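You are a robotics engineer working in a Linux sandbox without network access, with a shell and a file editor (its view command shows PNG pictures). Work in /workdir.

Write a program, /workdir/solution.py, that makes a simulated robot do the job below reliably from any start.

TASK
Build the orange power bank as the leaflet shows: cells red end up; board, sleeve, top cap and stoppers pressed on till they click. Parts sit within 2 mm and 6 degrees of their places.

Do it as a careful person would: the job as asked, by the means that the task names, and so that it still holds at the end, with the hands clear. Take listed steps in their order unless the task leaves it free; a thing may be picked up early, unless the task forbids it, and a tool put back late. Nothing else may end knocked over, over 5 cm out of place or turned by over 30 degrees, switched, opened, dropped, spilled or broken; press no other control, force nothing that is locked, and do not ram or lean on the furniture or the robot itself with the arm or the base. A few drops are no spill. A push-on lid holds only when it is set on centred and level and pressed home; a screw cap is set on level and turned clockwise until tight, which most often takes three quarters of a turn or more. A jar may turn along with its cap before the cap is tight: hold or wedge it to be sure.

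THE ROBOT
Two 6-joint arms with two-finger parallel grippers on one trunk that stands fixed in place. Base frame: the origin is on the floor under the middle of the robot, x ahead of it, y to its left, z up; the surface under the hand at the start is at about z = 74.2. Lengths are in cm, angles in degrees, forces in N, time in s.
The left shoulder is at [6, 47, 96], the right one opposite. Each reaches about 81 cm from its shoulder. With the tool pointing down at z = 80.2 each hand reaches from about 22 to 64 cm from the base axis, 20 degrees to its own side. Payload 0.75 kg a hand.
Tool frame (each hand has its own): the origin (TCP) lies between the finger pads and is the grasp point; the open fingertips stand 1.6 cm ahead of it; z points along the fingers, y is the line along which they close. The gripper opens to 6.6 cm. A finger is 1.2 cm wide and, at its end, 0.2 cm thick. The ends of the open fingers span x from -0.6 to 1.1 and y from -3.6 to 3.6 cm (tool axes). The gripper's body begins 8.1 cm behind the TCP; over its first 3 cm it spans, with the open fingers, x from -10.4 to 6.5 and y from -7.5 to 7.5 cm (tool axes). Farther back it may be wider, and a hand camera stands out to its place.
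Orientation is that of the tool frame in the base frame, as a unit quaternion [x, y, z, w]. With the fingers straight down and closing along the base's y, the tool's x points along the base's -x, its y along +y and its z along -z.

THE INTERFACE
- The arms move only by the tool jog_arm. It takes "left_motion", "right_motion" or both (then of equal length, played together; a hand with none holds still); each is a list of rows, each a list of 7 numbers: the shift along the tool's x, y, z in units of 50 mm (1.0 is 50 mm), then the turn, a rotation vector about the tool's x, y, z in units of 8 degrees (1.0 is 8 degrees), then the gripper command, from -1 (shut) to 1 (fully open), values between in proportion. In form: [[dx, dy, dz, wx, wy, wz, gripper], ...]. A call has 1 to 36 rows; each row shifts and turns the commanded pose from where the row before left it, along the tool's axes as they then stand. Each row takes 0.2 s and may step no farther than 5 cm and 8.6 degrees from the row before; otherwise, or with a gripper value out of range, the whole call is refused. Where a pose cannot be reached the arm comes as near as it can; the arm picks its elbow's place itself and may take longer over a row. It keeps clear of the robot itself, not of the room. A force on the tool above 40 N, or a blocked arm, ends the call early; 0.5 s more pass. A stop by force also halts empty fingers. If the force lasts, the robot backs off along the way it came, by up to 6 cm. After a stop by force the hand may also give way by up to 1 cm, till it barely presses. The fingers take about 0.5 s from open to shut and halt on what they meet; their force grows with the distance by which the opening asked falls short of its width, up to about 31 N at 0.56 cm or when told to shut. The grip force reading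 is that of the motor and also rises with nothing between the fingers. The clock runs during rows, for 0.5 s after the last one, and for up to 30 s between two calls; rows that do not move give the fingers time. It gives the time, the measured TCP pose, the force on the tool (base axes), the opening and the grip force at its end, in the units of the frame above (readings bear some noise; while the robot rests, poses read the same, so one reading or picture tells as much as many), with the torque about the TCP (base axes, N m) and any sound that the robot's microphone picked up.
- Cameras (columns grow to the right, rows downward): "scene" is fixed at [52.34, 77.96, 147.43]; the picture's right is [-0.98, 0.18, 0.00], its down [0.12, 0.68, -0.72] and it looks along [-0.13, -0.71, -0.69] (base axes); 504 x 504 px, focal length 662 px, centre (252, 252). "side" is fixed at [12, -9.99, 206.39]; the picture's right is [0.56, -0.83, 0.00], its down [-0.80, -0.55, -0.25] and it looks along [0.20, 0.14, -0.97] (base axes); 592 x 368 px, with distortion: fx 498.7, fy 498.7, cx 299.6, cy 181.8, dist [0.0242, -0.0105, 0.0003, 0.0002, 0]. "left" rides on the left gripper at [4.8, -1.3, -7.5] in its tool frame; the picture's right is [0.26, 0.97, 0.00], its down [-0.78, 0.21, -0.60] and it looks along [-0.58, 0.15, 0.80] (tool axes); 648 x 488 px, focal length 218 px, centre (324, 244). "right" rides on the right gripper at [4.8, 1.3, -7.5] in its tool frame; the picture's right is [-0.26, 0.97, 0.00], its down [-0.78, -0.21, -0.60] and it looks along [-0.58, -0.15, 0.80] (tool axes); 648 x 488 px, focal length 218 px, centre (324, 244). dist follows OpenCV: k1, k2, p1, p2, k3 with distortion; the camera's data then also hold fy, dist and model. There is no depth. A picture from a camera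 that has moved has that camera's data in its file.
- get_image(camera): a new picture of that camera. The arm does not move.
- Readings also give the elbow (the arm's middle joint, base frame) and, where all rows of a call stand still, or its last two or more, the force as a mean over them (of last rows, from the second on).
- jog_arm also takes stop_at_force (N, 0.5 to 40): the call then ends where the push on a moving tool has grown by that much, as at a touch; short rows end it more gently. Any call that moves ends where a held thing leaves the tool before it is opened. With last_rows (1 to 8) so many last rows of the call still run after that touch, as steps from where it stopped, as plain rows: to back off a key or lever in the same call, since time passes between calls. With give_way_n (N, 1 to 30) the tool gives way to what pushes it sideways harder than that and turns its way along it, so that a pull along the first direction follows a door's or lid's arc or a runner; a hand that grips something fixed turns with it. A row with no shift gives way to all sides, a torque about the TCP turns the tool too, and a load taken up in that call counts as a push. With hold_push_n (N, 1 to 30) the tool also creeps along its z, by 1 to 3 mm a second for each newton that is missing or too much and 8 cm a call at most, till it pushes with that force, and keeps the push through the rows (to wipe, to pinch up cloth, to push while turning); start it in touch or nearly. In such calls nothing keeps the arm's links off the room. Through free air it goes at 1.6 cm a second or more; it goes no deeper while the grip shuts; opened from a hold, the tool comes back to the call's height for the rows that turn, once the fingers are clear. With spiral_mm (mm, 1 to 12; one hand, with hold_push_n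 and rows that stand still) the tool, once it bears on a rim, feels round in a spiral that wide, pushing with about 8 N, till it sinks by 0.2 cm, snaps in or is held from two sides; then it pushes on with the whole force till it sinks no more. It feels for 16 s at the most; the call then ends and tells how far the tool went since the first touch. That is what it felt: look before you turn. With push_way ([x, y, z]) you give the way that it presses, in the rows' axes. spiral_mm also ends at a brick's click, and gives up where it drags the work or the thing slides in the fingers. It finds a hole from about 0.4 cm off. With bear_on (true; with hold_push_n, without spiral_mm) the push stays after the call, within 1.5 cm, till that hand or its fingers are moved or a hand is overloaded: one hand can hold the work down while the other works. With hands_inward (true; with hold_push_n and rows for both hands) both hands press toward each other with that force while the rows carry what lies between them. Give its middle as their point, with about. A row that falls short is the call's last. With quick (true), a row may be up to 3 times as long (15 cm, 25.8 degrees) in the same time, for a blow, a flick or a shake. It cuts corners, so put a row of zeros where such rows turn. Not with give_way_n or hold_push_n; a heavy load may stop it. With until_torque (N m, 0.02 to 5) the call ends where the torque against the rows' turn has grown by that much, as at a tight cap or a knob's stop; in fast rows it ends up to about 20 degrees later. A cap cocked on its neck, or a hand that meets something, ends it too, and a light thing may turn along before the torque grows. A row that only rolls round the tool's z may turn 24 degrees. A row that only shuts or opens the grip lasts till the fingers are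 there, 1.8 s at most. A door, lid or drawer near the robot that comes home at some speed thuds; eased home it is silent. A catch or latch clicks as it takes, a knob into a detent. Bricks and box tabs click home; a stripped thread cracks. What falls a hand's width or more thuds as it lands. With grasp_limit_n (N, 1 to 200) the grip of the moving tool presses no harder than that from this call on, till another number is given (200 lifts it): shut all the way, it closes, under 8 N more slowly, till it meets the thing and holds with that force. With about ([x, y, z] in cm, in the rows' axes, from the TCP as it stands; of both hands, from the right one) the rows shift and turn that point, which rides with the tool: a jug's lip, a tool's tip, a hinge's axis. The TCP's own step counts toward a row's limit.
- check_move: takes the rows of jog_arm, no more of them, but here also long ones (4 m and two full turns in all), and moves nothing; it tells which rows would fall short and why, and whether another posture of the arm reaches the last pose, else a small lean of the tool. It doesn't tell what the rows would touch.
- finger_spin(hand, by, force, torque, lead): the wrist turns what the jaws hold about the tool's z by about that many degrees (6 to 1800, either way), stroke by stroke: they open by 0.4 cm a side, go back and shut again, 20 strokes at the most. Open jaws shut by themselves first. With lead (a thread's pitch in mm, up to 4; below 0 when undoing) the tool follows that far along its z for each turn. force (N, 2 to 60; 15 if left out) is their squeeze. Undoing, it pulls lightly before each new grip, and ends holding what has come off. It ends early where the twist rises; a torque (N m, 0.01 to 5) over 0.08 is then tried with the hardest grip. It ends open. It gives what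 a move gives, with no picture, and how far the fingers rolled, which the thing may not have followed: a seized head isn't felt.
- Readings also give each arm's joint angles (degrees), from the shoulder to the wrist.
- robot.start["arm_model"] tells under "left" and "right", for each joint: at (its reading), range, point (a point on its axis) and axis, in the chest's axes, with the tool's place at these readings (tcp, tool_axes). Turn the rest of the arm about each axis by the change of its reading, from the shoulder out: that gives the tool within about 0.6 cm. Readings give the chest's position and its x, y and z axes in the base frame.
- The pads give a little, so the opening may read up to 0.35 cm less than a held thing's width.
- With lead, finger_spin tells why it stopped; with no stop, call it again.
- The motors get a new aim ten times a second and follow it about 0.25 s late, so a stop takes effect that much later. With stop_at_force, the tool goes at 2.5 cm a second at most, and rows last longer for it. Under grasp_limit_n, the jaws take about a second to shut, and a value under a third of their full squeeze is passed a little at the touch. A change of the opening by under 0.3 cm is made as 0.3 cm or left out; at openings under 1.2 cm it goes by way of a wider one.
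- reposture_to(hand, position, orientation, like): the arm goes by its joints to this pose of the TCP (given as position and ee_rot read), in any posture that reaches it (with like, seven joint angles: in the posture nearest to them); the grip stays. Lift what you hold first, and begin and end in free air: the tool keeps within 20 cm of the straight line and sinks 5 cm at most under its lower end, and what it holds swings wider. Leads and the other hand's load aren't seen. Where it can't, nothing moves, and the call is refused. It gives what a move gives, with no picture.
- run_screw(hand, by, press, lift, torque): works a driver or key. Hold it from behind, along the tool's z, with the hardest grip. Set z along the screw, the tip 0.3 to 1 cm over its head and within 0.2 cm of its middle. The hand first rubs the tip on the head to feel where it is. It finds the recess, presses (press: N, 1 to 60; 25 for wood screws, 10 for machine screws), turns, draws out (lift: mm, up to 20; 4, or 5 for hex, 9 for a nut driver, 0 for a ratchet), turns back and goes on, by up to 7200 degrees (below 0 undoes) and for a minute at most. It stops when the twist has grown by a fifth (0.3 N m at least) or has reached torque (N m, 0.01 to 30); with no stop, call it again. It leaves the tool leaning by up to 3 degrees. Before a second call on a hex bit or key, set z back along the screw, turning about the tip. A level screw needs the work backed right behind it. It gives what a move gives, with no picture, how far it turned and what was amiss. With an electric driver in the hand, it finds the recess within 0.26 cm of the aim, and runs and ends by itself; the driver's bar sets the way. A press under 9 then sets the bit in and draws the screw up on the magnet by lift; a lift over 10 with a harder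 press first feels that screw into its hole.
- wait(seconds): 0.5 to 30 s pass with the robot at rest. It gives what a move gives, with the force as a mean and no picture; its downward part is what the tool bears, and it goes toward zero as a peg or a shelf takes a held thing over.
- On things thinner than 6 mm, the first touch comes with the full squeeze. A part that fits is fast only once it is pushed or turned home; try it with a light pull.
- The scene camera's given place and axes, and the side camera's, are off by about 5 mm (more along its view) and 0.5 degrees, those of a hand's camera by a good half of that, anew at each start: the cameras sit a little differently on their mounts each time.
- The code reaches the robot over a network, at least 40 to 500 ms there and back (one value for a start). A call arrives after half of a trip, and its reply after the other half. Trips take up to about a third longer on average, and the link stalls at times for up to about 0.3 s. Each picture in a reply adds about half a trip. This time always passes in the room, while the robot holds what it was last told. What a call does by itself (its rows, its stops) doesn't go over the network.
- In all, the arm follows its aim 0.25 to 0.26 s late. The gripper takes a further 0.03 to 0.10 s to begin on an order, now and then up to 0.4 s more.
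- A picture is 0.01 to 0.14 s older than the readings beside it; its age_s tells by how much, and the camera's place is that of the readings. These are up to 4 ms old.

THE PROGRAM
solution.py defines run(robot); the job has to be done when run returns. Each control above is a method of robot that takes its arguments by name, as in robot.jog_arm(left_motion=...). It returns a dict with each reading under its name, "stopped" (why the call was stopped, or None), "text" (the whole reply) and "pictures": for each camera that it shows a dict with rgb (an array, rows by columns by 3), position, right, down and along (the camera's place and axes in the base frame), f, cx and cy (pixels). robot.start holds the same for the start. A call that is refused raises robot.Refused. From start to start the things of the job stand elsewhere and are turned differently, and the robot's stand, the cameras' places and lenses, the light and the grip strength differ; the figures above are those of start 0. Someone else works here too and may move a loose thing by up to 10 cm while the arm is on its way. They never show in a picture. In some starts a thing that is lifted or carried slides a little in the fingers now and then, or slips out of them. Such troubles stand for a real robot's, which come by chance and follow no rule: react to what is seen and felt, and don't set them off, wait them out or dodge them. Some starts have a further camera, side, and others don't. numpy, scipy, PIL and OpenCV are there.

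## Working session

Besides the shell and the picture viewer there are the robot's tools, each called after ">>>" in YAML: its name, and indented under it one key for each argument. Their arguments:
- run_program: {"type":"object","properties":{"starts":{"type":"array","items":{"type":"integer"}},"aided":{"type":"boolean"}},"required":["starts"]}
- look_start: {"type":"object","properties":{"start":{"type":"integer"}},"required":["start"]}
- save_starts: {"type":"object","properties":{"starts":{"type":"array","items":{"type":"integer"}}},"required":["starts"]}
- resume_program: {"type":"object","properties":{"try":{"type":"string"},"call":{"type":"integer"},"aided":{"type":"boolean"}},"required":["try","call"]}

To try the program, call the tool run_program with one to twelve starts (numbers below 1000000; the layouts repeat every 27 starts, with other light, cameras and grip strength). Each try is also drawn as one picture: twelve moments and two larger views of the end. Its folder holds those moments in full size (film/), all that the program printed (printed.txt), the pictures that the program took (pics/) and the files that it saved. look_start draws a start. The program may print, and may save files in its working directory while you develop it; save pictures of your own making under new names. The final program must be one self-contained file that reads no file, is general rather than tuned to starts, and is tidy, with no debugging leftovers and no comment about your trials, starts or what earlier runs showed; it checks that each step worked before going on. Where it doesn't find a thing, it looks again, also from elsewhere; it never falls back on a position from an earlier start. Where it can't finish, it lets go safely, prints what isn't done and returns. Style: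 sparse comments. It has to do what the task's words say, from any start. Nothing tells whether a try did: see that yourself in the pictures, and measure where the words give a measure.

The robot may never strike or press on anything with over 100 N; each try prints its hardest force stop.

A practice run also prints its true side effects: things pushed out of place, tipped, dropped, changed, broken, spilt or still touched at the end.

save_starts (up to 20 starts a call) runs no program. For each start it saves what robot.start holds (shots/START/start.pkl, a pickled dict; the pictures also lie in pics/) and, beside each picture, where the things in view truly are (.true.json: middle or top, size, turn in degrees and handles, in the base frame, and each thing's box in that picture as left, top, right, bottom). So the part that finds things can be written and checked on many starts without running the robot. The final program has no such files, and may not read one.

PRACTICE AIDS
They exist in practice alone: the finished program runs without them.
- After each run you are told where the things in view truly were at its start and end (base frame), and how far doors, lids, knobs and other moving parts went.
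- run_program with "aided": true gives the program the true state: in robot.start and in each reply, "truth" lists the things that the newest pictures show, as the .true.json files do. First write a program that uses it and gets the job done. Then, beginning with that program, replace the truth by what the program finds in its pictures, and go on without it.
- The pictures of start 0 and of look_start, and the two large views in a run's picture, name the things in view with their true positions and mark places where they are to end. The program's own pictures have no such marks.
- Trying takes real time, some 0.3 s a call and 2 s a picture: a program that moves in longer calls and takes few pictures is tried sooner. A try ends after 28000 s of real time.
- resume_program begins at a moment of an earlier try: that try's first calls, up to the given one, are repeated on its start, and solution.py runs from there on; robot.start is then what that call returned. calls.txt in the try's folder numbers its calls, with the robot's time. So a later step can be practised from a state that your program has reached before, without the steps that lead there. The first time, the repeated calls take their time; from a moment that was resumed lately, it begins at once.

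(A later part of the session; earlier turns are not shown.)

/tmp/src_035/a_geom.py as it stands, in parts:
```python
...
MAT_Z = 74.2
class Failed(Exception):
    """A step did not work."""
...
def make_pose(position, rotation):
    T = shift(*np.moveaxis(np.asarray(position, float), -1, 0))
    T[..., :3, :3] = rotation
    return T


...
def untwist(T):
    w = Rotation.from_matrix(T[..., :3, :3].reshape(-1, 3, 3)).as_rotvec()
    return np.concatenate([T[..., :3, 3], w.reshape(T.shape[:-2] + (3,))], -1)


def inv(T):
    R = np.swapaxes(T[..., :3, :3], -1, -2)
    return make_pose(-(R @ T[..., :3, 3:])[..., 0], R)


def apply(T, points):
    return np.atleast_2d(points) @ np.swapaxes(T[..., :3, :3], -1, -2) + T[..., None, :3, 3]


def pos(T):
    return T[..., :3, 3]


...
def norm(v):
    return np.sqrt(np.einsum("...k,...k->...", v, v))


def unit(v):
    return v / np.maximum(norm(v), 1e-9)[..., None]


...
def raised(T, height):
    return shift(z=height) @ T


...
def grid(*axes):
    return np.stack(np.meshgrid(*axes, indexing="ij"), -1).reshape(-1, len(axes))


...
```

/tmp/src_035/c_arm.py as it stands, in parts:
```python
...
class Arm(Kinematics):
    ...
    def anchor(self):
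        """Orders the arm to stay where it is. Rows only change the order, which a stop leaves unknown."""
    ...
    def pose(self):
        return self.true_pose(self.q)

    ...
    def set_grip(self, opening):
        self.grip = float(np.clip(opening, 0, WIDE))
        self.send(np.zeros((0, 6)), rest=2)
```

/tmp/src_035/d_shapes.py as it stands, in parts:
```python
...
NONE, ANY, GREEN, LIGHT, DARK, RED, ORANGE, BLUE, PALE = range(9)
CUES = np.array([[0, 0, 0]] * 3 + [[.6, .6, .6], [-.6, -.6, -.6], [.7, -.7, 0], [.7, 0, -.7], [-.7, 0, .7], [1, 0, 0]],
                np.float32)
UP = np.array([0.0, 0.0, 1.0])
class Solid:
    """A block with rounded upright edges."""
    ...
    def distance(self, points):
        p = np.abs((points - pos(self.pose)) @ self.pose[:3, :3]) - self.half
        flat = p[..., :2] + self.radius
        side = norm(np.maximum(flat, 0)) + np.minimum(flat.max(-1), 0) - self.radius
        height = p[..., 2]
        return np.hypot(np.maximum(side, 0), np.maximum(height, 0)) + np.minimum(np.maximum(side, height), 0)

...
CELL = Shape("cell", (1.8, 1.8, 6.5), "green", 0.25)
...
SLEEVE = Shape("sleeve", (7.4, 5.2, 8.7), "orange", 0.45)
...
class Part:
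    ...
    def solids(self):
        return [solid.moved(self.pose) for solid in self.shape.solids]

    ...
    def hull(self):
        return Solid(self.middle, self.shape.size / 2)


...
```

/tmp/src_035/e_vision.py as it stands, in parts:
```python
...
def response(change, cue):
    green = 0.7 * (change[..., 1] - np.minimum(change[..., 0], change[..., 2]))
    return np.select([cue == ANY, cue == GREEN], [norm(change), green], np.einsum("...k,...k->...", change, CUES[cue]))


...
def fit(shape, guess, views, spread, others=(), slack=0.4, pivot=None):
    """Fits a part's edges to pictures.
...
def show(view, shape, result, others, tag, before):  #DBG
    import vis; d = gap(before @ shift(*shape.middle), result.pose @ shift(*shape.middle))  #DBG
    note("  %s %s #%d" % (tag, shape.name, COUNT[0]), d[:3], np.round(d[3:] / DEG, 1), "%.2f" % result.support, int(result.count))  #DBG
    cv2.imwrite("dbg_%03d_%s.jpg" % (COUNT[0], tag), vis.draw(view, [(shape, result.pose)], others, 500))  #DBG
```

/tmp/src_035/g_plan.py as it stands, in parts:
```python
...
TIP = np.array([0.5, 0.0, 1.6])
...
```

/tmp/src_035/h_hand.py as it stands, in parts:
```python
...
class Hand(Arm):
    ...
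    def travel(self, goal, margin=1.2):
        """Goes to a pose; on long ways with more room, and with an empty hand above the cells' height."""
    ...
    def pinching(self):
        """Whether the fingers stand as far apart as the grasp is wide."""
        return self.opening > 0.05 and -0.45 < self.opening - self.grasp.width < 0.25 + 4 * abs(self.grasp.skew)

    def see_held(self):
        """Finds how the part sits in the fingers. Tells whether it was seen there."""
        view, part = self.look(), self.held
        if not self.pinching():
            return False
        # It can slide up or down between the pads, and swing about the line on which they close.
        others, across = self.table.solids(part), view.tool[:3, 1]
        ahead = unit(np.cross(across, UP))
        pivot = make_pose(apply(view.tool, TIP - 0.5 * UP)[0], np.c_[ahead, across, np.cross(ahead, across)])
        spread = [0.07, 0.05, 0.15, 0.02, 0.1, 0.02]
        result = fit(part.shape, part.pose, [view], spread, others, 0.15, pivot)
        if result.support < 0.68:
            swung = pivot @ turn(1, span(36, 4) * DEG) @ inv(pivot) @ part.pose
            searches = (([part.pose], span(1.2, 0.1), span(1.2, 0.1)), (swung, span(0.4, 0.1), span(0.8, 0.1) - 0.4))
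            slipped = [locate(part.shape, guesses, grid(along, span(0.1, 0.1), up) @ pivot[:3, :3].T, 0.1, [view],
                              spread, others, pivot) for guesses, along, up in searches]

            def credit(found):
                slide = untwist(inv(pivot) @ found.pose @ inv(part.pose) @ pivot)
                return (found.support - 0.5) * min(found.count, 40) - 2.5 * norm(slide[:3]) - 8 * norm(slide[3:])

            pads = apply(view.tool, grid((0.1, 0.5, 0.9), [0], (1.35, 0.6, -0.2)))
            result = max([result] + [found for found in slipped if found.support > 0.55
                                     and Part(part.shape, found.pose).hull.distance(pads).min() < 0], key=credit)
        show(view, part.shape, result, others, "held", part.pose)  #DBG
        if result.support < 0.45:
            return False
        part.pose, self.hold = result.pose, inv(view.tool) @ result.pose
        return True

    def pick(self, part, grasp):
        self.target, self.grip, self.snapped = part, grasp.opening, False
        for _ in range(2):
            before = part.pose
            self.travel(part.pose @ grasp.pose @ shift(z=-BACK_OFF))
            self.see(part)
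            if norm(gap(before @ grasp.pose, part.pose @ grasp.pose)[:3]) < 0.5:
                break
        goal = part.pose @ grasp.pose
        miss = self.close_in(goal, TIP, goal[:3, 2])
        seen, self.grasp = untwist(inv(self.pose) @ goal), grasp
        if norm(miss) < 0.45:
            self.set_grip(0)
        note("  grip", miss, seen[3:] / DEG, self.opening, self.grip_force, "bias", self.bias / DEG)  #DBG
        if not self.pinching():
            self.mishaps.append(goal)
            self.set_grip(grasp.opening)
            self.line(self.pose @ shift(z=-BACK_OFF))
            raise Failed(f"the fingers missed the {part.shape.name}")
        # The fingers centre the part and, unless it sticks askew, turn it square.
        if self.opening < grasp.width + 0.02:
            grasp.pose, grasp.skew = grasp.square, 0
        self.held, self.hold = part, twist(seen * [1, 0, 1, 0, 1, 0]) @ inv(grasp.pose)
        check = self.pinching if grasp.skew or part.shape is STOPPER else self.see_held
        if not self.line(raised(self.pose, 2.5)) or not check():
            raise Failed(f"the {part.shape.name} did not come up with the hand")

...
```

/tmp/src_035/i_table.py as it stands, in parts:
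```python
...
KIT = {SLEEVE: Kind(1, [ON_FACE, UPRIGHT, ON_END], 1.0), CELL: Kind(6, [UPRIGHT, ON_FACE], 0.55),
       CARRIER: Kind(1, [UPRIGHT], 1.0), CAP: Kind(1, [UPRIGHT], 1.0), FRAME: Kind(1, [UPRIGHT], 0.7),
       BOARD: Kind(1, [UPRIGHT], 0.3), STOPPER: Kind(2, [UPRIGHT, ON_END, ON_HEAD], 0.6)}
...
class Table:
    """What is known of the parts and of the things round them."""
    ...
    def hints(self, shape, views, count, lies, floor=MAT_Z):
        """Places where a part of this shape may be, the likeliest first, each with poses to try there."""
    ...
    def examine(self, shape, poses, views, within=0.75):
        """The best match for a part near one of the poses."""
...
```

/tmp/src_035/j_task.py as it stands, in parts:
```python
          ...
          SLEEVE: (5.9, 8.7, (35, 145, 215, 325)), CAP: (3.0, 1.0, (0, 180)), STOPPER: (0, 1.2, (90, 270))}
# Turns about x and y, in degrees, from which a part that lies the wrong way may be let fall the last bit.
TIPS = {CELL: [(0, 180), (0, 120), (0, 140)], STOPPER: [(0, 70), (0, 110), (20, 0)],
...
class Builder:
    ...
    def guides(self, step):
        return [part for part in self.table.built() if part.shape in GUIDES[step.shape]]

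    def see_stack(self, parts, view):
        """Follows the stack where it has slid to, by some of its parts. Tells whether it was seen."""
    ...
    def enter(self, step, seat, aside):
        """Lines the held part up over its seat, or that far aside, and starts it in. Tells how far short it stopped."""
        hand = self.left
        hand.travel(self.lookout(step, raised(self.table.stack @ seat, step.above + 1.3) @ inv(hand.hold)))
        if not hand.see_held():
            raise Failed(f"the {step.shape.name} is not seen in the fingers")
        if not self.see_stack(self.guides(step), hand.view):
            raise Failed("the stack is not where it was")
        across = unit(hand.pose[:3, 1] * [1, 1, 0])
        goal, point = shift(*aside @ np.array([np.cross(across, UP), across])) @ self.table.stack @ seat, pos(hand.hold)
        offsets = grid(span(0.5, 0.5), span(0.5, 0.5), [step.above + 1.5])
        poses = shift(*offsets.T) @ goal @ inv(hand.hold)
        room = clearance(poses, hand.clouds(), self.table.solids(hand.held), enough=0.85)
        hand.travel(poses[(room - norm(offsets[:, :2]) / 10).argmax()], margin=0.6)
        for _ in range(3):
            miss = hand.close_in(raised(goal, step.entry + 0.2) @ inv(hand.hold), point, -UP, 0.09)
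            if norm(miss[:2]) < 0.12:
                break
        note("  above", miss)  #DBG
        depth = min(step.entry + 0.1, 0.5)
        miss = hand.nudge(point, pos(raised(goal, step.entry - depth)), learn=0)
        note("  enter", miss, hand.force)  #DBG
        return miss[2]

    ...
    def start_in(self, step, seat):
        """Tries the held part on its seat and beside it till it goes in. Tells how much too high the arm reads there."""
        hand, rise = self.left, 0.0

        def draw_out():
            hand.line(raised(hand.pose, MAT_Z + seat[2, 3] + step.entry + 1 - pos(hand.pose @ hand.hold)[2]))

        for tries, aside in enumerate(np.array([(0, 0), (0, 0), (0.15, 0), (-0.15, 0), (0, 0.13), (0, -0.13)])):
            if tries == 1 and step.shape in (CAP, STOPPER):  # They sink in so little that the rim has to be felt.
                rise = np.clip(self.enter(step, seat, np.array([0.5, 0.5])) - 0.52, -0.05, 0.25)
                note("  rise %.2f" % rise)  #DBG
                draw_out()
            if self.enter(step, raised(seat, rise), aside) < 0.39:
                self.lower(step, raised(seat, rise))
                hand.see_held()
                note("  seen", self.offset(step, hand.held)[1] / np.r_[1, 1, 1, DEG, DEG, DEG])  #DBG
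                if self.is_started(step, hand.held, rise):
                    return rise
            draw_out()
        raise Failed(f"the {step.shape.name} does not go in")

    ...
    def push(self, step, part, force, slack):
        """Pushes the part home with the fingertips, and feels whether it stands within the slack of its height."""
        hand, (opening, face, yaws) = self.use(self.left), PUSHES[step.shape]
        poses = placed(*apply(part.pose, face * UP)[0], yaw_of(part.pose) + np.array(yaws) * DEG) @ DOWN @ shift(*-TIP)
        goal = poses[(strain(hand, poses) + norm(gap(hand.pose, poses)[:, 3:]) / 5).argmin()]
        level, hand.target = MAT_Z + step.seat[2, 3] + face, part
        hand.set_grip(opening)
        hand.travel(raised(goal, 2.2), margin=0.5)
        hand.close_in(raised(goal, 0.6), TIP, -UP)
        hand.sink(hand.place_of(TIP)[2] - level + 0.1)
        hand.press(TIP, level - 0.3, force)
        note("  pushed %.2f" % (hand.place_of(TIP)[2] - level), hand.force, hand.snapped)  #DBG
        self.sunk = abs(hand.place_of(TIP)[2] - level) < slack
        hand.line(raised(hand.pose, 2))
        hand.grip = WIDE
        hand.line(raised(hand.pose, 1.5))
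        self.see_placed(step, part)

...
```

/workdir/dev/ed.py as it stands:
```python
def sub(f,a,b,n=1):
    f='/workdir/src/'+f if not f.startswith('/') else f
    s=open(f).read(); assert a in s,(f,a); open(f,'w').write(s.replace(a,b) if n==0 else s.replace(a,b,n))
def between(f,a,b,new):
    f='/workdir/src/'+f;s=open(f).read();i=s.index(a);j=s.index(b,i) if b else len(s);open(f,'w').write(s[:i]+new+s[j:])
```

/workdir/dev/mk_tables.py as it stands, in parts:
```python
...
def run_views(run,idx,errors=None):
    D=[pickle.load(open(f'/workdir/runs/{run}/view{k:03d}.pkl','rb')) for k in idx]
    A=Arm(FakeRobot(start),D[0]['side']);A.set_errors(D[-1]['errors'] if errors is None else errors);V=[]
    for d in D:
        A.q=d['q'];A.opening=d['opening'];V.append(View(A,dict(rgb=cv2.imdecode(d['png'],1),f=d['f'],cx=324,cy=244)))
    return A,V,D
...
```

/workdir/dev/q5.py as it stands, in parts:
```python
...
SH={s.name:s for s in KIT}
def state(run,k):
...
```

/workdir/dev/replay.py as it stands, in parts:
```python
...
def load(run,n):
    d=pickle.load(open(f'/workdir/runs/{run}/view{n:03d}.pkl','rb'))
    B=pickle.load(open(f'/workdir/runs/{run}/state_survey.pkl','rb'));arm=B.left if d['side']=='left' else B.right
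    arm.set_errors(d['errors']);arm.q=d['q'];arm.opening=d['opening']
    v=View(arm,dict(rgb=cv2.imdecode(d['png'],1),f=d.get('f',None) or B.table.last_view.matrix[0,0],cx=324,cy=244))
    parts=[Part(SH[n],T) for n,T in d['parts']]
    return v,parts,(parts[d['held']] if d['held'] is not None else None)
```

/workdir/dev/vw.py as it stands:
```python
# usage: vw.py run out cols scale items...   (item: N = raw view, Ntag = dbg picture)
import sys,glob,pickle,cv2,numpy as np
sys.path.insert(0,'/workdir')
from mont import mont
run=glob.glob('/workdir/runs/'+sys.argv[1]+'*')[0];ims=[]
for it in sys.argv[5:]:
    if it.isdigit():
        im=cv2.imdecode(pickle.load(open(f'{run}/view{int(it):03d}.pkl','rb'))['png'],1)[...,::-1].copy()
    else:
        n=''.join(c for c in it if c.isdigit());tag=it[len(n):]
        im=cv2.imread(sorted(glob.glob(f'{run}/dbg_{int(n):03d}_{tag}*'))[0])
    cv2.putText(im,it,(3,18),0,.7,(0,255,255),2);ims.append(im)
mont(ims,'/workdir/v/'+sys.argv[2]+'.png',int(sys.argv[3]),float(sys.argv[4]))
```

```bash
cd /workdir/dev; cat > q17.py <<'E'
from q5 import *
import e_vision,glob,re,sys,os
def resp(w):
    def response(change, cue):
        size=norm(change)
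        green = np.maximum(0.7 * (change[..., 1] - np.minimum(change[..., 0], change[..., 2])), -w*change.mean(-1))
        return np.select([cue == ANY, cue == GREEN], [size, green], np.einsum("...k,...k->...", change, CUES[cue]))
    return response
out={w:[] for w in (0,.25,.5,1.)};tags=[]
for d in sorted(glob.glob('/workdir/runs/035_*')):
    run=os.path.basename(d)
    for k in re.findall(r'held cell #(\d+)',open(d+'/log.txt').read()):
        H,tb=state(run,int(k));view=H.view;part=H.held;tags.append((run,k))
        others, across = tb.solids(part), view.tool[:3, 1]
        ahead = unit(np.cross(across, UP))
        pivot = make_pose(apply(view.tool, TIP - 0.5 * UP)[0], np.c_[ahead, across, np.cross(ahead, across)])
        for w in out:
            e_vision.response=resp(w)
            r=fit(part.shape, part.pose, [view], [0.07, 0.05, 0.15, 0.02, 0.1, 0.02], others, 0.15, pivot)
            foot=pos(inv(pivot)@r.pose)-pos(inv(pivot)@part.pose)
            out[w].append([r.support,*foot])
for w,a in out.items():
    a=np.array(a);print(w,len(a),'support pct',np.percentile(a[:,0],[0,2,10,50,90]),'foot mean',a[:,1:].mean(0),'sd',a[:,1:].std(0),'<.68',(a[:,0]<.68).mean())
E
time python q17.py
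```

```text
0 177 support pct [0.34 0.41 0.6  0.81 0.92] foot mean [-0.05 -0.01  0.02] sd [0.08 0.05 0.05] <.68 0.20903954802259886
0.25 177 support pct [0.42 0.47 0.69 0.85 0.95] foot mean [-0.05 -0.01  0.02] sd [0.08 0.05 0.04] <.68 0.1016949152542373
0.5 177 support pct [0.42 0.57 0.76 0.9  0.96] foot mean [-0.05 -0.01  0.03] sd [0.07 0.05 0.04] <.68 0.03954802259887006
1.0 177 support pct [0.43 0.6  0.78 0.92 0.97] foot mean [-0.04 -0.01  0.03] sd [0.08 0.05 0.05] <.68 0.03954802259887006
real	0m8.665s
user	0m8.461s
sys	0m0.116s
```

```bash
cd /workdir/dev; cat mk_tables.py; ls; ls ../runs | wc -l; du -sh ../runs; df -h /workdir | tail -1
```

```text
# builds table pickles (dev/tab_L.pkl) from saved surveys
from sv import *
from j_task import *
import i_table,glob
i_table.note=lambda *a:0
start=pickle.load(open('/workdir/dev/sv_27.pkl','rb'))['start']
def run_views(run,idx,errors=None):
    D=[pickle.load(open(f'/workdir/runs/{run}/view{k:03d}.pkl','rb')) for k in idx]
    A=Arm(FakeRobot(start),D[0]['side']);A.set_errors(D[-1]['errors'] if errors is None else errors);V=[]
    for d in D:
        A.q=d['q'];A.opening=d['opening'];V.append(View(A,dict(rgb=cv2.imdecode(d['png'],1),f=d['f'],cx=324,cy=244)))
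    return A,V,D
def save(A,V,n):
    tb=Table();tb.find_room(V)
    for s in (SLEEVE,CELL,CARRIER,CAP): tb.find(s,V)
    recalibrate(A,V,tb.parts);tb.levelled=True;tb.update(V)
    pickle.dump((A.errors,tb.mat,tb.grey,[(s.pose,s.half,s.radius) for s in tb.room],[(s.pose,s.half,s.radius) for s in tb.foams],[(p.shape.name,p.pose) for p in tb.parts]),open(f'/workdir/dev/tab_{n%27}.pkl','wb'));print(n,len(tb.parts),len(tb.foams),tb.mat,flush=True)
if __name__=='__main__':
  for a in sys.argv[1:]:
    if a.isdigit(): save(*load_sv(int(a)),int(a))
    else:
        e=pickle.load(open(f'/workdir/runs/{a}/view015.pkl','rb'))['errors'];save(*run_views(a,range(1,15),e)[:2],int(a.split('start')[1]))
__pycache__
a1.py
an1.py
an2.py
an3.py
an4.py
an5.py
an6.py
an7.py
an8.py
an9.py
cal1.py
cov.py
d1.py
d2.py
d3.py
d4.py
d5.py
det_27.pkl
det_29.pkl
det_31.pkl
det_33.pkl
det_34.pkl
det_36.pkl
det_40.pkl
det_42.pkl
det_48.pkl
det_49.pkl
dims.py
ed.py
fing.py
gt_27.pkl
gt_29.pkl
gt_31.pkl
gt_33.pkl
gt_34.pkl
gt_36.pkl
gt_40.pkl
gt_42.pkl
gt_48.pkl
gt_49.pkl
harness.py
kin0.py
lagfit.py
m2.py
meas.py
mk_tables.py
p2.py
p3.py
p4.py
plan_test.py
proto.py
pt2.py
pt3.py
q1.py
q10.py
q11.py
q12.py
q13.py
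q14.py
q15.py
q16.py
q17.py
q2.py
q3.py
q4.py
q5.py
q6.py
q7.py
q8.py
q9.py
r1.py
r2.py
r3.py
raw.py
reach.py
replay.py
sfm.py
st1.py
st2.py
sv.py
sv_27.pkl
sv_27_left.npy
sv_29.pkl
sv_29_left.npy
sv_31.pkl
sv_31_left.npy
sv_33.pkl
sv_33_left.npy
sv_34.pkl
sv_34_left.npy
sv_36.pkl
sv_36_left.npy
sv_40.pkl
sv_40_left.npy
sv_42.pkl
sv_42_left.npy
sv_48.pkl
sv_48_left.npy
sv_49.pkl
sv_49_left.npy
svy.py
t1.pkl
t1.py
t2.py
t3.py
t4.py
t5.py
tab_0.pkl
tab_1.pkl
tab_10.pkl
tab_13.pkl
tab_14.pkl
tab_15.pkl
tab_2.pkl
tab_21.pkl
tab_22.pkl
tab_4.pkl
tab_6.pkl
tab_7.pkl
tab_9.pkl
truth.pkl
vis.py
vw.py
90
5.6G	../runs
/dev/vda        252G  7.5G   74G  10% /
```

```bash
cd /workdir/dev; cat > q18.py <<'E'
from q5 import *
import e_vision,glob,re,sys,os,copy
C=copy.copy(CELL);C.cues=CELL.cues.copy();C.cues[C.cues[:,1]==GREEN,1]=ANY
print(np.unique(CELL.cues,axis=0,return_counts=True))
out={0:[],1:[]}
for d in sorted(glob.glob('/workdir/runs/035_*')):
    run=os.path.basename(d)
    for k in re.findall(r'held cell #(\d+)',open(d+'/log.txt').read()):
        H,tb=state(run,int(k));view=H.view;part=H.held
        others, across = tb.solids(part), view.tool[:3, 1]
        ahead = unit(np.cross(across, UP))
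        pivot = make_pose(apply(view.tool, TIP - 0.5 * UP)[0], np.c_[ahead, across, np.cross(ahead, across)])
        for w in out:
            r=fit([CELL,C][w], part.pose, [view], [0.07, 0.05, 0.15, 0.02, 0.1, 0.02], others, 0.15, pivot)
            foot=pos(inv(pivot)@r.pose)-pos(inv(pivot)@part.pose)
            out[w].append([r.support,*foot])
        if out[1][-1][0]<.68: print(run,k,np.round(out[0][-1],2),np.round(out[1][-1],2))
for w,a in out.items():
    a=np.array(a);print(w,len(a),'support pct',np.percentile(a[:,0],[0,2,10,50,90]),'foot mean',a[:,1:].mean(0),'sd',a[:,1:].std(0),'<.68',(a[:,0]<.68).mean())
print((np.array(out[1])-out[0]).std(0))
E
time python q18.py
```

```text
(array([[0, 0, 2],
       [0, 0, 5],
       [0, 0, 8],
       [0, 2, 0]]), array([ 24,  24,  20, 624]))
035_start146 50 [ 0.42  0.1   0.01 -0.02] [ 0.46  0.09  0.05 -0.02]
035_start147 48 [ 0.6  -0.05 -0.11  0.05] [ 0.66 -0.04 -0.08 -0.03]
0 177 support pct [0.34 0.41 0.6  0.81 0.92] foot mean [-0.05 -0.01  0.02] sd [0.08 0.05 0.05] <.68 0.20903954802259886
1 177 support pct [0.46 0.77 0.83 0.91 0.96] foot mean [-0.06 -0.01  0.03] sd [0.1  0.05 0.06] <.68 0.011299435028248588
[0.13 0.07 0.03 0.04]
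real	0m5.484s
user	0m5.360s
sys	0m0.120s
```

```bash
cd /workdir/dev; cat > q19.py <<'E'
from q5 import *
import e_vision,glob,re,sys,os,copy
def resp(w):
    def response(change, cue):
        size=norm(change)
        green = np.maximum(0.7 * (change[..., 1] - np.minimum(change[..., 0], change[..., 2])), -w*change.mean(-1))
        return np.select([cue == ANY, cue == GREEN], [size, green], np.einsum("...k,...k->...", change, CUES[cue]))
    return response
for d in sorted(glob.glob('/workdir/runs/035_*')+glob.glob('/workdir/runs/031_*'))[int(sys.argv[1])::2]:
    run=os.path.basename(d)
    e,mat,grey,room,foams,parts=pickle.load(open(f'/workdir/runs/{run}/table.pkl','rb'))
    A,V,D=run_views(run,range(1,15),e)
    cells=np.array([apply(p,CELL.middle)[0] for n,p in parts if n=='cell']);ax=np.array([p[:3,2] for n,p in parts if n=='cell'])
    s=run
    for w in (0,.5):
        e_vision.response=resp(w)
        tb=Table();tb.mat=mat;tb.grey=grey;tb.room=[Solid(*s) for s in room];tb.levelled=True
        tb.parts=[Part(SH[n],p) for n,p in parts if n=='sleeve']
        R=[tb.examine(CELL,p,V) for p in tb.hints(CELL,V,12,KIT[CELL].lies)]
        dd=[norm(cells-apply(r.pose,CELL.middle)[0]) for r in R]
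        ok=[x.min()<.5 and r.pose[:3,2]@ax[x.argmin()]>.95 for x,r in zip(dd,R)]
        s+=' | true %d min %.2f dmax %.2f false %s'%(sum(ok),min(r.support for r,o in zip(R,ok) if o),max(x.min() for x,o in zip(dd,ok) if o),['%.2f/%.1f'%(r.support,x.min()) for r,o,x in sorted(zip(R,ok,dd),key=lambda t:-t[0].support) if not o][:2])
    print(s,flush=True)
E
(python q19.py 0 > /tmp/a0 & python q19.py 1 > /tmp/a1; wait); cat /tmp/a0 /tmp/a1
```

```text
031_start135 | true 6 min 0.54 dmax 0.02 false ['0.22/2.9', '0.21/3.4'] | true 6 min 0.60 dmax 0.02 false ['0.23/2.9', '0.23/2.1']
031_start137 | true 6 min 0.70 dmax 0.32 false ['0.32/2.2', '0.28/3.5'] | true 6 min 0.76 dmax 0.32 false ['0.32/2.2', '0.29/3.5']
031_start139 | true 6 min 0.67 dmax 0.04 false ['0.19/2.1', '0.17/2.8'] | true 6 min 0.69 dmax 0.04 false ['0.26/2.1', '0.18/2.8']
031_start141 | true 6 min 0.65 dmax 0.23 false ['0.21/2.1', '0.16/3.1'] | true 6 min 0.70 dmax 0.24 false ['0.22/2.1', '0.20/3.2']
031_start143 | true 6 min 0.69 dmax 0.04 false ['0.29/2.4', '0.21/3.4'] | true 6 min 0.71 dmax 0.04 false ['0.30/2.4', '0.23/3.4']
035_start146 | true 6 min 0.65 dmax 0.04 false ['0.25/2.6', '0.19/3.7'] | true 6 min 0.72 dmax 0.04 false ['0.25/2.6', '0.19/3.1']
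035_start150 | true 6 min 0.68 dmax 0.16 false ['0.22/3.3', '0.18/2.5'] | true 6 min 0.74 dmax 0.16 false ['0.22/3.3', '0.19/2.4']
035_start152 | true 6 min 0.67 dmax 0.04 false ['0.19/2.4', '0.13/2.4'] | true 6 min 0.71 dmax 0.04 false ['0.24/2.4', '0.17/3.0']
035_start154 | true 6 min 0.64 dmax 0.03 false ['0.17/2.4', '0.16/3.3'] | true 6 min 0.71 dmax 0.04 false ['0.19/2.4', '0.19/3.3']
031_start136 | true 6 min 0.62 dmax 0.03 false ['0.21/2.3', '0.18/1.5'] | true 6 min 0.63 dmax 0.02 false ['0.33/2.0', '0.24/2.6']
031_start138 | true 6 min 0.67 dmax 0.04 false ['0.18/2.4', '0.16/3.2'] | true 6 min 0.68 dmax 0.05 false ['0.20/2.4', '0.17/2.4']
031_start140 | true 6 min 0.69 dmax 0.04 false ['0.21/1.8', '0.17/3.0'] | true 6 min 0.73 dmax 0.03 false ['0.30/1.6', '0.20/3.0']
031_start142 | true 6 min 0.71 dmax 0.05 false ['0.15/2.6', '0.15/2.8'] | true 6 min 0.72 dmax 0.05 false ['0.17/2.8', '0.16/2.5']
035_start144 | true 6 min 0.64 dmax 0.04 false ['0.17/2.8', '0.16/2.6'] | true 6 min 0.65 dmax 0.04 false ['0.19/2.7', '0.18/2.9']
035_start147 | true 6 min 0.67 dmax 0.04 false ['0.23/1.8', '0.19/2.4'] | true 6 min 0.71 dmax 0.04 false ['0.24/3.8', '0.18/1.6']
035_start151 | true 6 min 0.70 dmax 0.05 false ['0.17/3.2', '0.15/3.4'] | true 6 min 0.73 dmax 0.05 false ['0.21/3.3', '0.19/2.3']
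035_start153 | true 6 min 0.60 dmax 0.03 false ['0.19/3.1', '0.17/3.5'] | true 6 min 0.65 dmax 0.04 false ['0.19/2.6', '0.19/2.9']
035_start155 | true 6 min 0.57 dmax 0.04 false ['0.17/3.1', '0.15/1.7'] | true 6 min 0.63 dmax 0.04 false ['0.21/1.6', '0.18/3.1']
```

```bash
cd /workdir; W=110 ./lg 035_start155 "== stopper 1" 140 | grep -v "^ *push" | grep -vE "hint" | head -120
```

```text
== stopper 1 2.9 [27.88 28.18 74.22] lean 6 1.8 0.0
  see stopper #93 [ 0.04 -0.03  0.01] [ 0.1 -0.1 -0.5] 0.73 54
  grip [ 0.05 -0.01  0.03] [-0.31  0.06  0.22] 1.62 32.7
  held stopper #94 [-0.05  0.03  0.02] [ 2.1  3.5 -0.3] 0.94 27
  stack stack #94 [-0.03  0.01  0.02] [ 0.  -0.   0.1] 0.72 92
  above [ 0.03 -0.05 -0.02]
  enter [0.02 0.01 0.18] [-3.9  6.5  2.7]
  lower [-0.1   0.06  0.12] [ 1.9 -4.  12.6]
  held stopper #95 [-0.02  0.01  0.05] [1.5 2.7 0.1] 0.77 26
  seen [ 0.   -0.07  0.17  1.44  2.8   0.15]
   TEXT heard: snap
  stack stack #96 [ 0.03 -0.01  0.01] [-0. -0. -0.] 0.77 102
  placed stopper #96 [ 0.04 -0.08  0.  ] [ 0.  -0.   1.7] 0.63 49
#### done 12 call 416 t 852.4
== stopper 2 5.4 [36.24  0.54 74.16] lean 12 1.0 0.0
  see stopper #97 [0.03 0.04 0.  ] [-0.2  0.2  2. ] 0.87 60
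  grip [ 0.05 -0.12 -0.01] [ 0.33 -0.19  0.18] 0.84 32.9
  held stopper #98 [0.01 0.03 0.01] [ 4.1 -2.3  0. ] 0.37 20
!!  stopper 2 the stopper is not seen in the fingers
   at call 427
  held stopper #99 [0.01 0.02 0.01] [ 4.  -2.3 -0.1] 0.40 20
  put (array([41.45, 14.75, 74.2 ]), array([0., 0., 1.]))
  held stopper #104 [-0.03  0.01 -0.13] [-1.5  0.1  0.2] 0.74 24
  see stopper #105 [ 0.05 -0.08 -0.01] [ 0.1 -0.3 -0.5] 0.87 58
== stopper 2 2.4 [41.64 14.48 74.16] lean 0 1.8 0.0
  see stopper #110 [-0.03 -0.01  0.01] [ 0.1 -0.1 -1. ] 0.73 56
  grip [ 0.05 -0.05  0.07] [ 0.    0.23 -0.14] 1.62 33.6
  held stopper #111 [ 0.01 -0.01  0.08] [0.9 1.7 0.1] 0.94 32
  stack stack #111 [ 0.03 -0.04  0.01] [0. 0. 0.] 0.64 93
  above [ 0.02 -0.02  0.08]
  enter [-0.   -0.06  0.52] [-4.5  9.2  7.6]
  held stopper #112 [-0.01  0.01 -0.01] [ 1.   1.  -0.6] 0.88 35
  stack stack #112 [ 0.04 -0.05  0.02] [0.  0.  0.1] 0.66 99
  above [-0.01  0.02 -0.06]
  enter [ 0.03 -0.07  0.61] [-4.5  9.3 10.9]
  rise 0.09
  held stopper #113 [ 0.01  0.01 -0.  ] [ 0.2 -0.1 -0.1] 0.90 35
  stack stack #113 [-0.01 -0.05  0.01] [0.  0.  0.2] 0.69 101
  above [ 0.03 -0.06 -0.03]
  enter [ 0.03 -0.17  0.46] [-6.2  9.6  9.5]
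  held stopper #114 [ 0.01  0.   -0.01] [ 0.3  0.1 -0.3] 0.91 35
  stack stack #114 [ 0.03 -0.06  0.01] [0.  0.  0.1] 0.64 101
  above [-0.02  0.01 -0.  ]
  enter [ 0.07 -0.16  0.51] [-3.5  8.7 10.2]
  held stopper #115 [ 0.01 -0.   -0.02] [ 0.2  0.1 -0. ] 0.92 35
  stack stack #115 [ 0.04 -0.05  0.02] [0.  0.  0.1] 0.65 104
  above [ 0.01 -0.03  0.01]
  enter [ 0.11 -0.27  0.61] [-5.8  9.6  9.8]
  held stopper #116 [-0.02  0.01 -0.1 ] [-0.2 -0.6 -0. ] 0.90 35
  stack stack #116 [ 0.02 -0.03  0.01] [0.  0.  0.2] 0.65 102
  above [ 0.03 -0.02  0.02]
  enter [ 0.07 -0.04  0.51] [-5.6  8.9  8.8]
  held stopper #117 [ 0.02 -0.02 -0.03] [-0.3 -0.3  0.3] 0.93 35
  stack stack #117 [ 0.03 -0.04  0.01] [ 0.   0.  -0.1] 0.64 100
  above [-0.01 -0.01 -0.06]
  enter [ 0.03 -0.12  0.49] [-5.9 10.4  9. ]
!!  stopper 2 the stopper does not go in
   at call 526
  held stopper #118 [-0.01  0.   -0.01] [0.2 0.6 0.3] 0.92 36
  put (array([41.45, 14.75, 74.2 ]), array([0., 0., 1.]))
  held stopper #123 [ 0.06 -0.06 -0.12] [-1.7 -1.5  0.4] 0.82 36
  see stopper #124 [-0.07  0.02  0.  ] [-0.  -0.1 -0.7] 0.75 49
== stopper 2 2.3 [41.35 14.86 74.16] lean 0 1.8 0.0
  see stopper #129 [ 0.   -0.01  0.  ] [ 0.  -0.1 -1.3] 0.75 56
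  grip [-0.11  0.03  0.04] [-0.15  0.   -0.34] 1.62 33.0
  held stopper #130 [-0.05  0.04 -0.09] [ 1.4  2.  -0.4] 0.93 34
  stack stack #130 [ 0.03 -0.02  0.01] [0.  0.  0.1] 0.64 92
  above [-0.05  0.    0.02]
  enter [ 0.03 -0.19  0.62] [-4.4 10.  10.2]
  held stopper #131 [-0.   -0.02 -0.02] [ 0.2  0.3 -0.3] 0.93 36
  stack stack #131 [ 0.01 -0.04  0.01] [0.  0.  0.3] 0.68 100
  above [0.   0.01 0.02]
  enter [ 0.02 -0.12  0.59] [-4.6 10.4 11.9]
  rise 0.07
  held stopper #132 [-0.02  0.01  0.03] [ 0.3  0.3 -0.3] 0.93 36
  stack stack #132 [ 0.1  -0.12  0.01] [0.  0.  0.5] 0.57 93
  above [0.01 0.03 0.01]
  enter [ 0.08 -0.18  0.56] [-2.9  9.6  9.7]
  held stopper #133 [-0.01  0.   -0.1 ] [-0.4 -0.6  0.4] 0.94 35
  stack stack #133 [-0.06  0.03  0.01] [ 0.   0.  -0.4] 0.66 100
  above [0.   0.01 0.01]
  enter [ 0.07 -0.14  0.58] [-4.1  9.7  9.5]
  held stopper #134 [-0.01 -0.01 -0.02] [ 0.1  0.3 -0.1] 0.96 37
  stack stack #134 [ 0.02 -0.05  0.01] [ 0.  0. -0.] 0.64 102
  above [ 0.01  0.03 -0.07]
  enter [ 0.07 -0.06  0.2 ] [-5.4  8.3  3.8]
  lower [0.03 0.05 0.19] [-1.7  2.6  8.9]
  held stopper #135 [-0.02  0.01  0.05] [0.6 1.6 0.4] 0.92 28
  seen [-0.09 -0.02  0.31  1.02  1.65  0.37]
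   TEXT heard: snap
  stack stack #136 [ 0.05 -0.05  0.01] [0.  0.  0.4] 0.71 125
  placed stopper #136 [-0.05 -0.05  0.  ] [ 0.  -0.   0.5] 0.76 55
#### done 13 call 625 t 1228.8
```

```bash
cd /workdir; python dev/vw.py 035_start155 out 4 0.9 111stack 111held 134stack 134held 135held 136placed 94held 96placed; sed -n '/^CAP = /,/^$/p' src/d_shapes.py; sed -n '/^PORTS/p;/^STEPS/,/^$/p' src/*.py
```

```text
CAP = Shape("cap", (7.4, 5.2, 1.0), "dark")
CAP.block(7.4, 5.2, 0.5, 0.45, 1.0, DARK)
CAP.solids.append(prism(6.9, 4.7, 0, 0.5, 0.3))
CAP.ring(1.0, 1.0, 0.5, 1.05, "mark", crease=LIGHT)
for port in PORTS:
    CAP.ring(0.55, 1.28, 0, 1.0, "mark", crease=DARK, at=port)

PORTS = [(-2.0, 0), (2.0, 0)]
STEPS = ([Step("carrier", CARRIER, np.eye(4), 0, 0, False)]
         + [Step(f"cell {k + 1}", CELL, shift(*HOLES[hole], 0.48), 1.92, 1.92, False)
            for k, hole in enumerate((1, 0, 2, 4, 3, 5))]
         + [Step("contact frame", FRAME, shift(z=6.5), 0.5, 0.5, False),
            Step("board", BOARD, shift(z=7.5), 0.25, 0.25, True),
            Step("sleeve", SLEEVE, shift(z=0.5), 6.85, 8.7, True),
            Step("top cap", CAP, shift(z=8.7), 0.45, 0.45, True)]
         + [Step(f"stopper {k + 1}", STOPPER, shift(*port, 9.2), 0.5, 0.5, True) for k, port in enumerate(PORTS)])
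```

View /workdir/v/out.png

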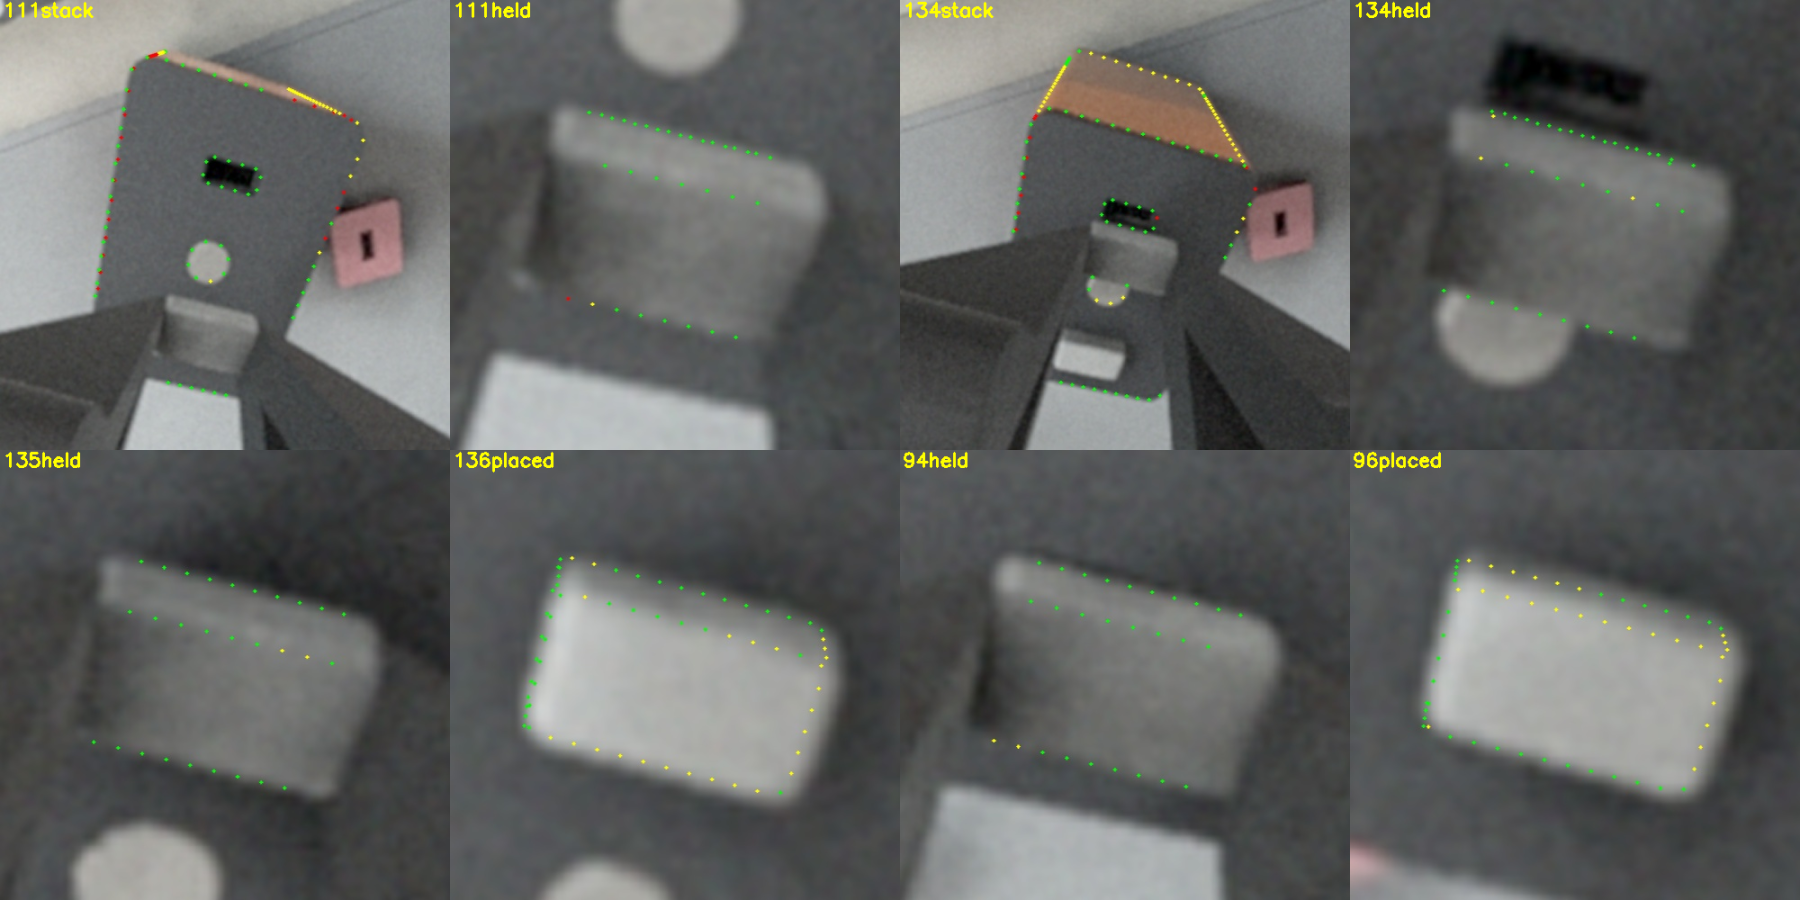

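```bash
cd /workdir; cat > /tmp/e1.py <<'E'
import sys; sys.path.insert(0,'/workdir/dev')
from ed import *
sub('e_vision.py','''    green = 0.7 * (change[..., 1] - np.minimum(change[..., 0], change[..., 2]))
''','''    green = np.maximum(0.7 * (change[..., 1] - np.minimum(change[..., 0], change[..., 2])), -0.5 * change.mean(-1))
''')
between('h_hand.py','''            def credit(found):''','''        show(view, part.shape, result, others, "held"''','''            def credit(found):
                slide = untwist(inv(pivot) @ found.pose @ inv(part.pose) @ pivot)
                return (found.support - 0.5) * min(found.count, 40) - 2.5 * norm(slide[:3]) - 8 * norm(slide[3:])

            def is_likely(found):
                """It has to lie between the pads; a slide along the line of sight is too easily made up."""
                moved = Part(part.shape, found.pose)
                way, sight = unit(np.array([pos(moved.middle), pos(view.pose)]) - pos(part.middle))
                pads = apply(view.tool, grid((0.1, 0.5, 0.9), [0], (1.35, 0.6, -0.2)))
                return (found.support > 0.55 and moved.hull.distance(pads).min() < 0
                        and (result.support < 0.45 or abs(way @ sight) < 0.94))

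            result = max([result, *filter(is_likely, slipped)], key=credit)
''')
sub('h_hand.py','''        self.target, self.grip, self.snapped = part, grasp.opening, False
''','''        self.target, self.grip, self.snapped = part, grasp.opening, False
        self.anchor()
''')
sub('j_task.py','''        hand.set_grip(opening)
        hand.travel(raised(goal, 2.2), margin=0.5)''','''        hand.anchor()
        hand.set_grip(opening)
        hand.travel(raised(goal, 2.2), margin=0.5)''')
sub('j_task.py','''        if not hand.see_held():
            raise Failed(f"the {step.shape.name} is not seen in the fingers")
        if not self.see_stack(self.guides(step), hand.view):
            raise Failed("the stack is not where it was")
''','''        seen = hand.see_held()
        found = self.see_stack(self.guides(step), hand.view)
        if not seen and hand.pinching():  # It may just not stand out against the stack.
            hand.travel(raised(hand.pose, 6))
            seen = hand.see_held()
        if not seen:
            raise Failed(f"the {step.shape.name} is not seen in the fingers")
        if not found:
            raise Failed("the stack is not where it was")
''')
sub('j_task.py','''enumerate(np.array([(0, 0), (0, 0), (0.15, 0), (-0.15, 0), (0, 0.13), (0, -0.13)])):''','''enumerate(ASIDES):''')
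sub('j_task.py','''# Turns about x and y, in degrees''','''# How far beside its seat a part is tried: along the pads, and across them.
ASIDES = np.array([(0, 0), (0, 0), (0.15, 0), (-0.15, 0), (0, 0.13), (0, -0.13), (0.27, 0), (-0.27, 0)])
# Turns about x and y, in degrees''')
E
cat dev/ed.py; python /tmp/e1.py; sed -n '/def credit/,/show(view/p' src/h_hand.py; cd dev; cat > q20.py <<'E'
from q5 import *
import glob,os
seen=set()
for d in sorted(glob.glob('/workdir/runs/0[23]*'))[::-1]:
    n=int(d.split('start')[1])%27
    if n in seen or not os.path.exists(d+'/table.pkl'): continue
    seen.add(n)
    e,mat,grey,room,foams,parts=pickle.load(open(d+'/table.pkl','rb'))
    c=[p for nm,p in parts if nm=='carrier']
    if not c: continue
    P=apply(c[0],SLEEVE.surface);P=P[P[:,2]<MAT_Z+1.5]
    print(n,np.round(pos(c[0])[:2]),[(round(Solid(*s).distance(P).min(),2),round(s[1][2]*2,2)) for s in foams if Solid(*s).distance(P).min()<1])
E
python q20.py
```

```text
def sub(f,a,b,n=1):
    f='/workdir/src/'+f if not f.startswith('/') else f
    s=open(f).read(); assert a in s,(f,a); open(f,'w').write(s.replace(a,b) if n==0 else s.replace(a,b,n))
def between(f,a,b,new):
    f='/workdir/src/'+f;s=open(f).read();i=s.index(a);j=s.index(b,i) if b else len(s);open(f,'w').write(s[:i]+new+s[j:])
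            def credit(found):
                slide = untwist(inv(pivot) @ found.pose @ inv(part.pose) @ pivot)
                return (found.support - 0.5) * min(found.count, 40) - 2.5 * norm(slide[:3]) - 8 * norm(slide[3:])

            def is_likely(found):
                """It has to lie between the pads; a slide along the line of sight is too easily made up."""
                moved = Part(part.shape, found.pose)
                way, sight = unit(np.array([pos(moved.middle), pos(view.pose)]) - pos(part.middle))
                pads = apply(view.tool, grid((0.1, 0.5, 0.9), [0], (1.35, 0.6, -0.2)))
                return (found.support > 0.55 and moved.hull.distance(pads).min() < 0
                        and (result.support < 0.45 or abs(way @ sight) < 0.94))

            result = max([result, *filter(is_likely, slipped)], key=credit)
        show(view, part.shape, result, others, "held", part.pose)  #DBG
20 [39. 19.] [(np.float64(0.88), np.float64(0.8))]
19 [42. 19.] [(np.float64(0.13), np.float64(1.85))]
18 [56. 20.] []
17 [53.  6.] []
16 [39. 18.] [(np.float64(-0.03), np.float64(1.85))]
15 [32.  8.] [(np.float64(0.77), np.float64(0.8))]
12 [51. 16.] []
11 [57. 19.] []
9 [34. 25.] [(np.float64(-0.01), np.float64(1.85))]
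14 [42. 19.] []
13 [50. 12.] []
10 [57. 22.] []
8 [51.  9.] []
7 [33. 33.] []
6 [45. 17.] [(np.float64(-0.02), np.float64(1.85))]
5 [56. -2.] []
4 [55. -2.] []
3 [39. 17.] [(np.float64(-0.02), np.float64(1.85))]
2 [50. 20.] []
1 [39. 14.] []
0 [32. -5.] [(np.float64(-0.01), np.float64(0.8))]
21 [47.  7.] []
```

```bash
cd /workdir; for r in 035_start144 033_start144 035_start151 031_start141 031_start138; do echo $r; grep -E "site|restage carrier" runs/$r/log.txt | cut -c1-100; W=90 ./lg $r "== sleeve" 200 | sed -n '/lower/,/#### done/p' | sed '/#### done/q' | grep -E "lower|pushed|snap|placed|!!|push " | awk '{l[NR]=$0} END{for(i=1;i<=NR;i++) if(l[i]!~/push /||l[i+1]!~/push /) print l[i]}'; done
```

```text
035_start144
  site 0.8095633750809538
  lower [-0.   -0.05  1.46] [ 2.4 -2.4 -2.6]
   push 24 [ 0.1 -2.4  9.8] [-0.54  0.13 -0.33] 1.45 False
  placed sleeve #99 [-0.45  0.15  1.21] [-0.3 -2.2 -0.9] 0.92 80
   push 49 [ 4.9 -3.9 27.2] [-0.27  0.33 -0.61] 0.75 False
  pushed 0.50 [-2.5  1.3 -0.6] False
  placed sleeve #100 [-0.32  0.38  0.31] [ 0.2  0.1 -0.8] 0.92 95
   TEXT heard: snap
   push 6 [-1.8  1.9 20.4] [-0.08  0.06 -0.13] 0.39 True
  pushed 0.15 [-1.2  0.1  4.1] True
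  placed sleeve #101 [-0.25  0.4   0.02] [-0.   0.1 -1. ] 0.64 91
033_start144
  site 0.8563239570659902
  lower [-0.03 -0.06  1.67] [-2.   2.  -1.5]
   push 30 [-2.9  0.2 20.2] [-0.73 -0.06 -0.51] 1.33 False
  placed sleeve #105 [-0.4  -0.1   1.12] [ 2.1 -3.3  0.5] 0.91 66
   push 36 [-0.1 -1.1 28.4] [-0.46  0.23 -0.44] 1.04 False
  pushed 0.69 [-0.6  0.9 -0.4] False
  placed sleeve #106 [-0.05 -0.15  0.31] [-0.2  0.2 -0.8] 0.97 83
   TEXT heard: snap
   push 6 [-2.2  3.3 18.3] [-0.07  0.05 -0.11] 0.46 True
  pushed 0.22 [-1.1  1.5  0.2] True
  placed sleeve #107 [-0.04 -0.11  0.02] [-0.  0. -1.] 0.83 69
035_start151
  site 4.403577854204784
== restage carrier left 12.2 [39.11 18.02 74.21] -> [26.    6.65 74.2 ] [0. 0. 1.] lean 0 skew 0
  site 1.2699353083608524
  lower [-0.1   0.05  0.15] [-1.1  2.9 10.2]
   TEXT heard: snap
   push 6 [ 0.8  0.9 16.2] [ 0.03  0.07 -0.08] 0.37 True
  placed sleeve #77 [-0.01 -0.03  0.02] [0.  0.  0.1] 0.93 79
031_start141
  lower [0.06 0.04 0.33] [-1.   1.7  9.7]
   push 6 [ 1.3 -0.9 15. ] [ 0.06 -0.01 -0.03] 0.50 False
   TEXT heard: snap
   push 12 [-0.2  0.5 21.8] [-0.    0.08 -0.18] 0.35 True
  placed sleeve #92 [-0.02 -0.04  0.03] [-0.  -0.   0.3] 0.78 64
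031_start138
  lower [ 0.06 -0.07  0.21] [-0.7  0.6  7.1]
   TEXT heard: snap
   push 6 [-2.3  1.5 10.3] [ 0.03 -0.02 -0.11] 0.40 True
  placed sleeve #87 [ 0.02 -0.    0.03] [ 0.1  0.1 -0. ] 0.86 76
```

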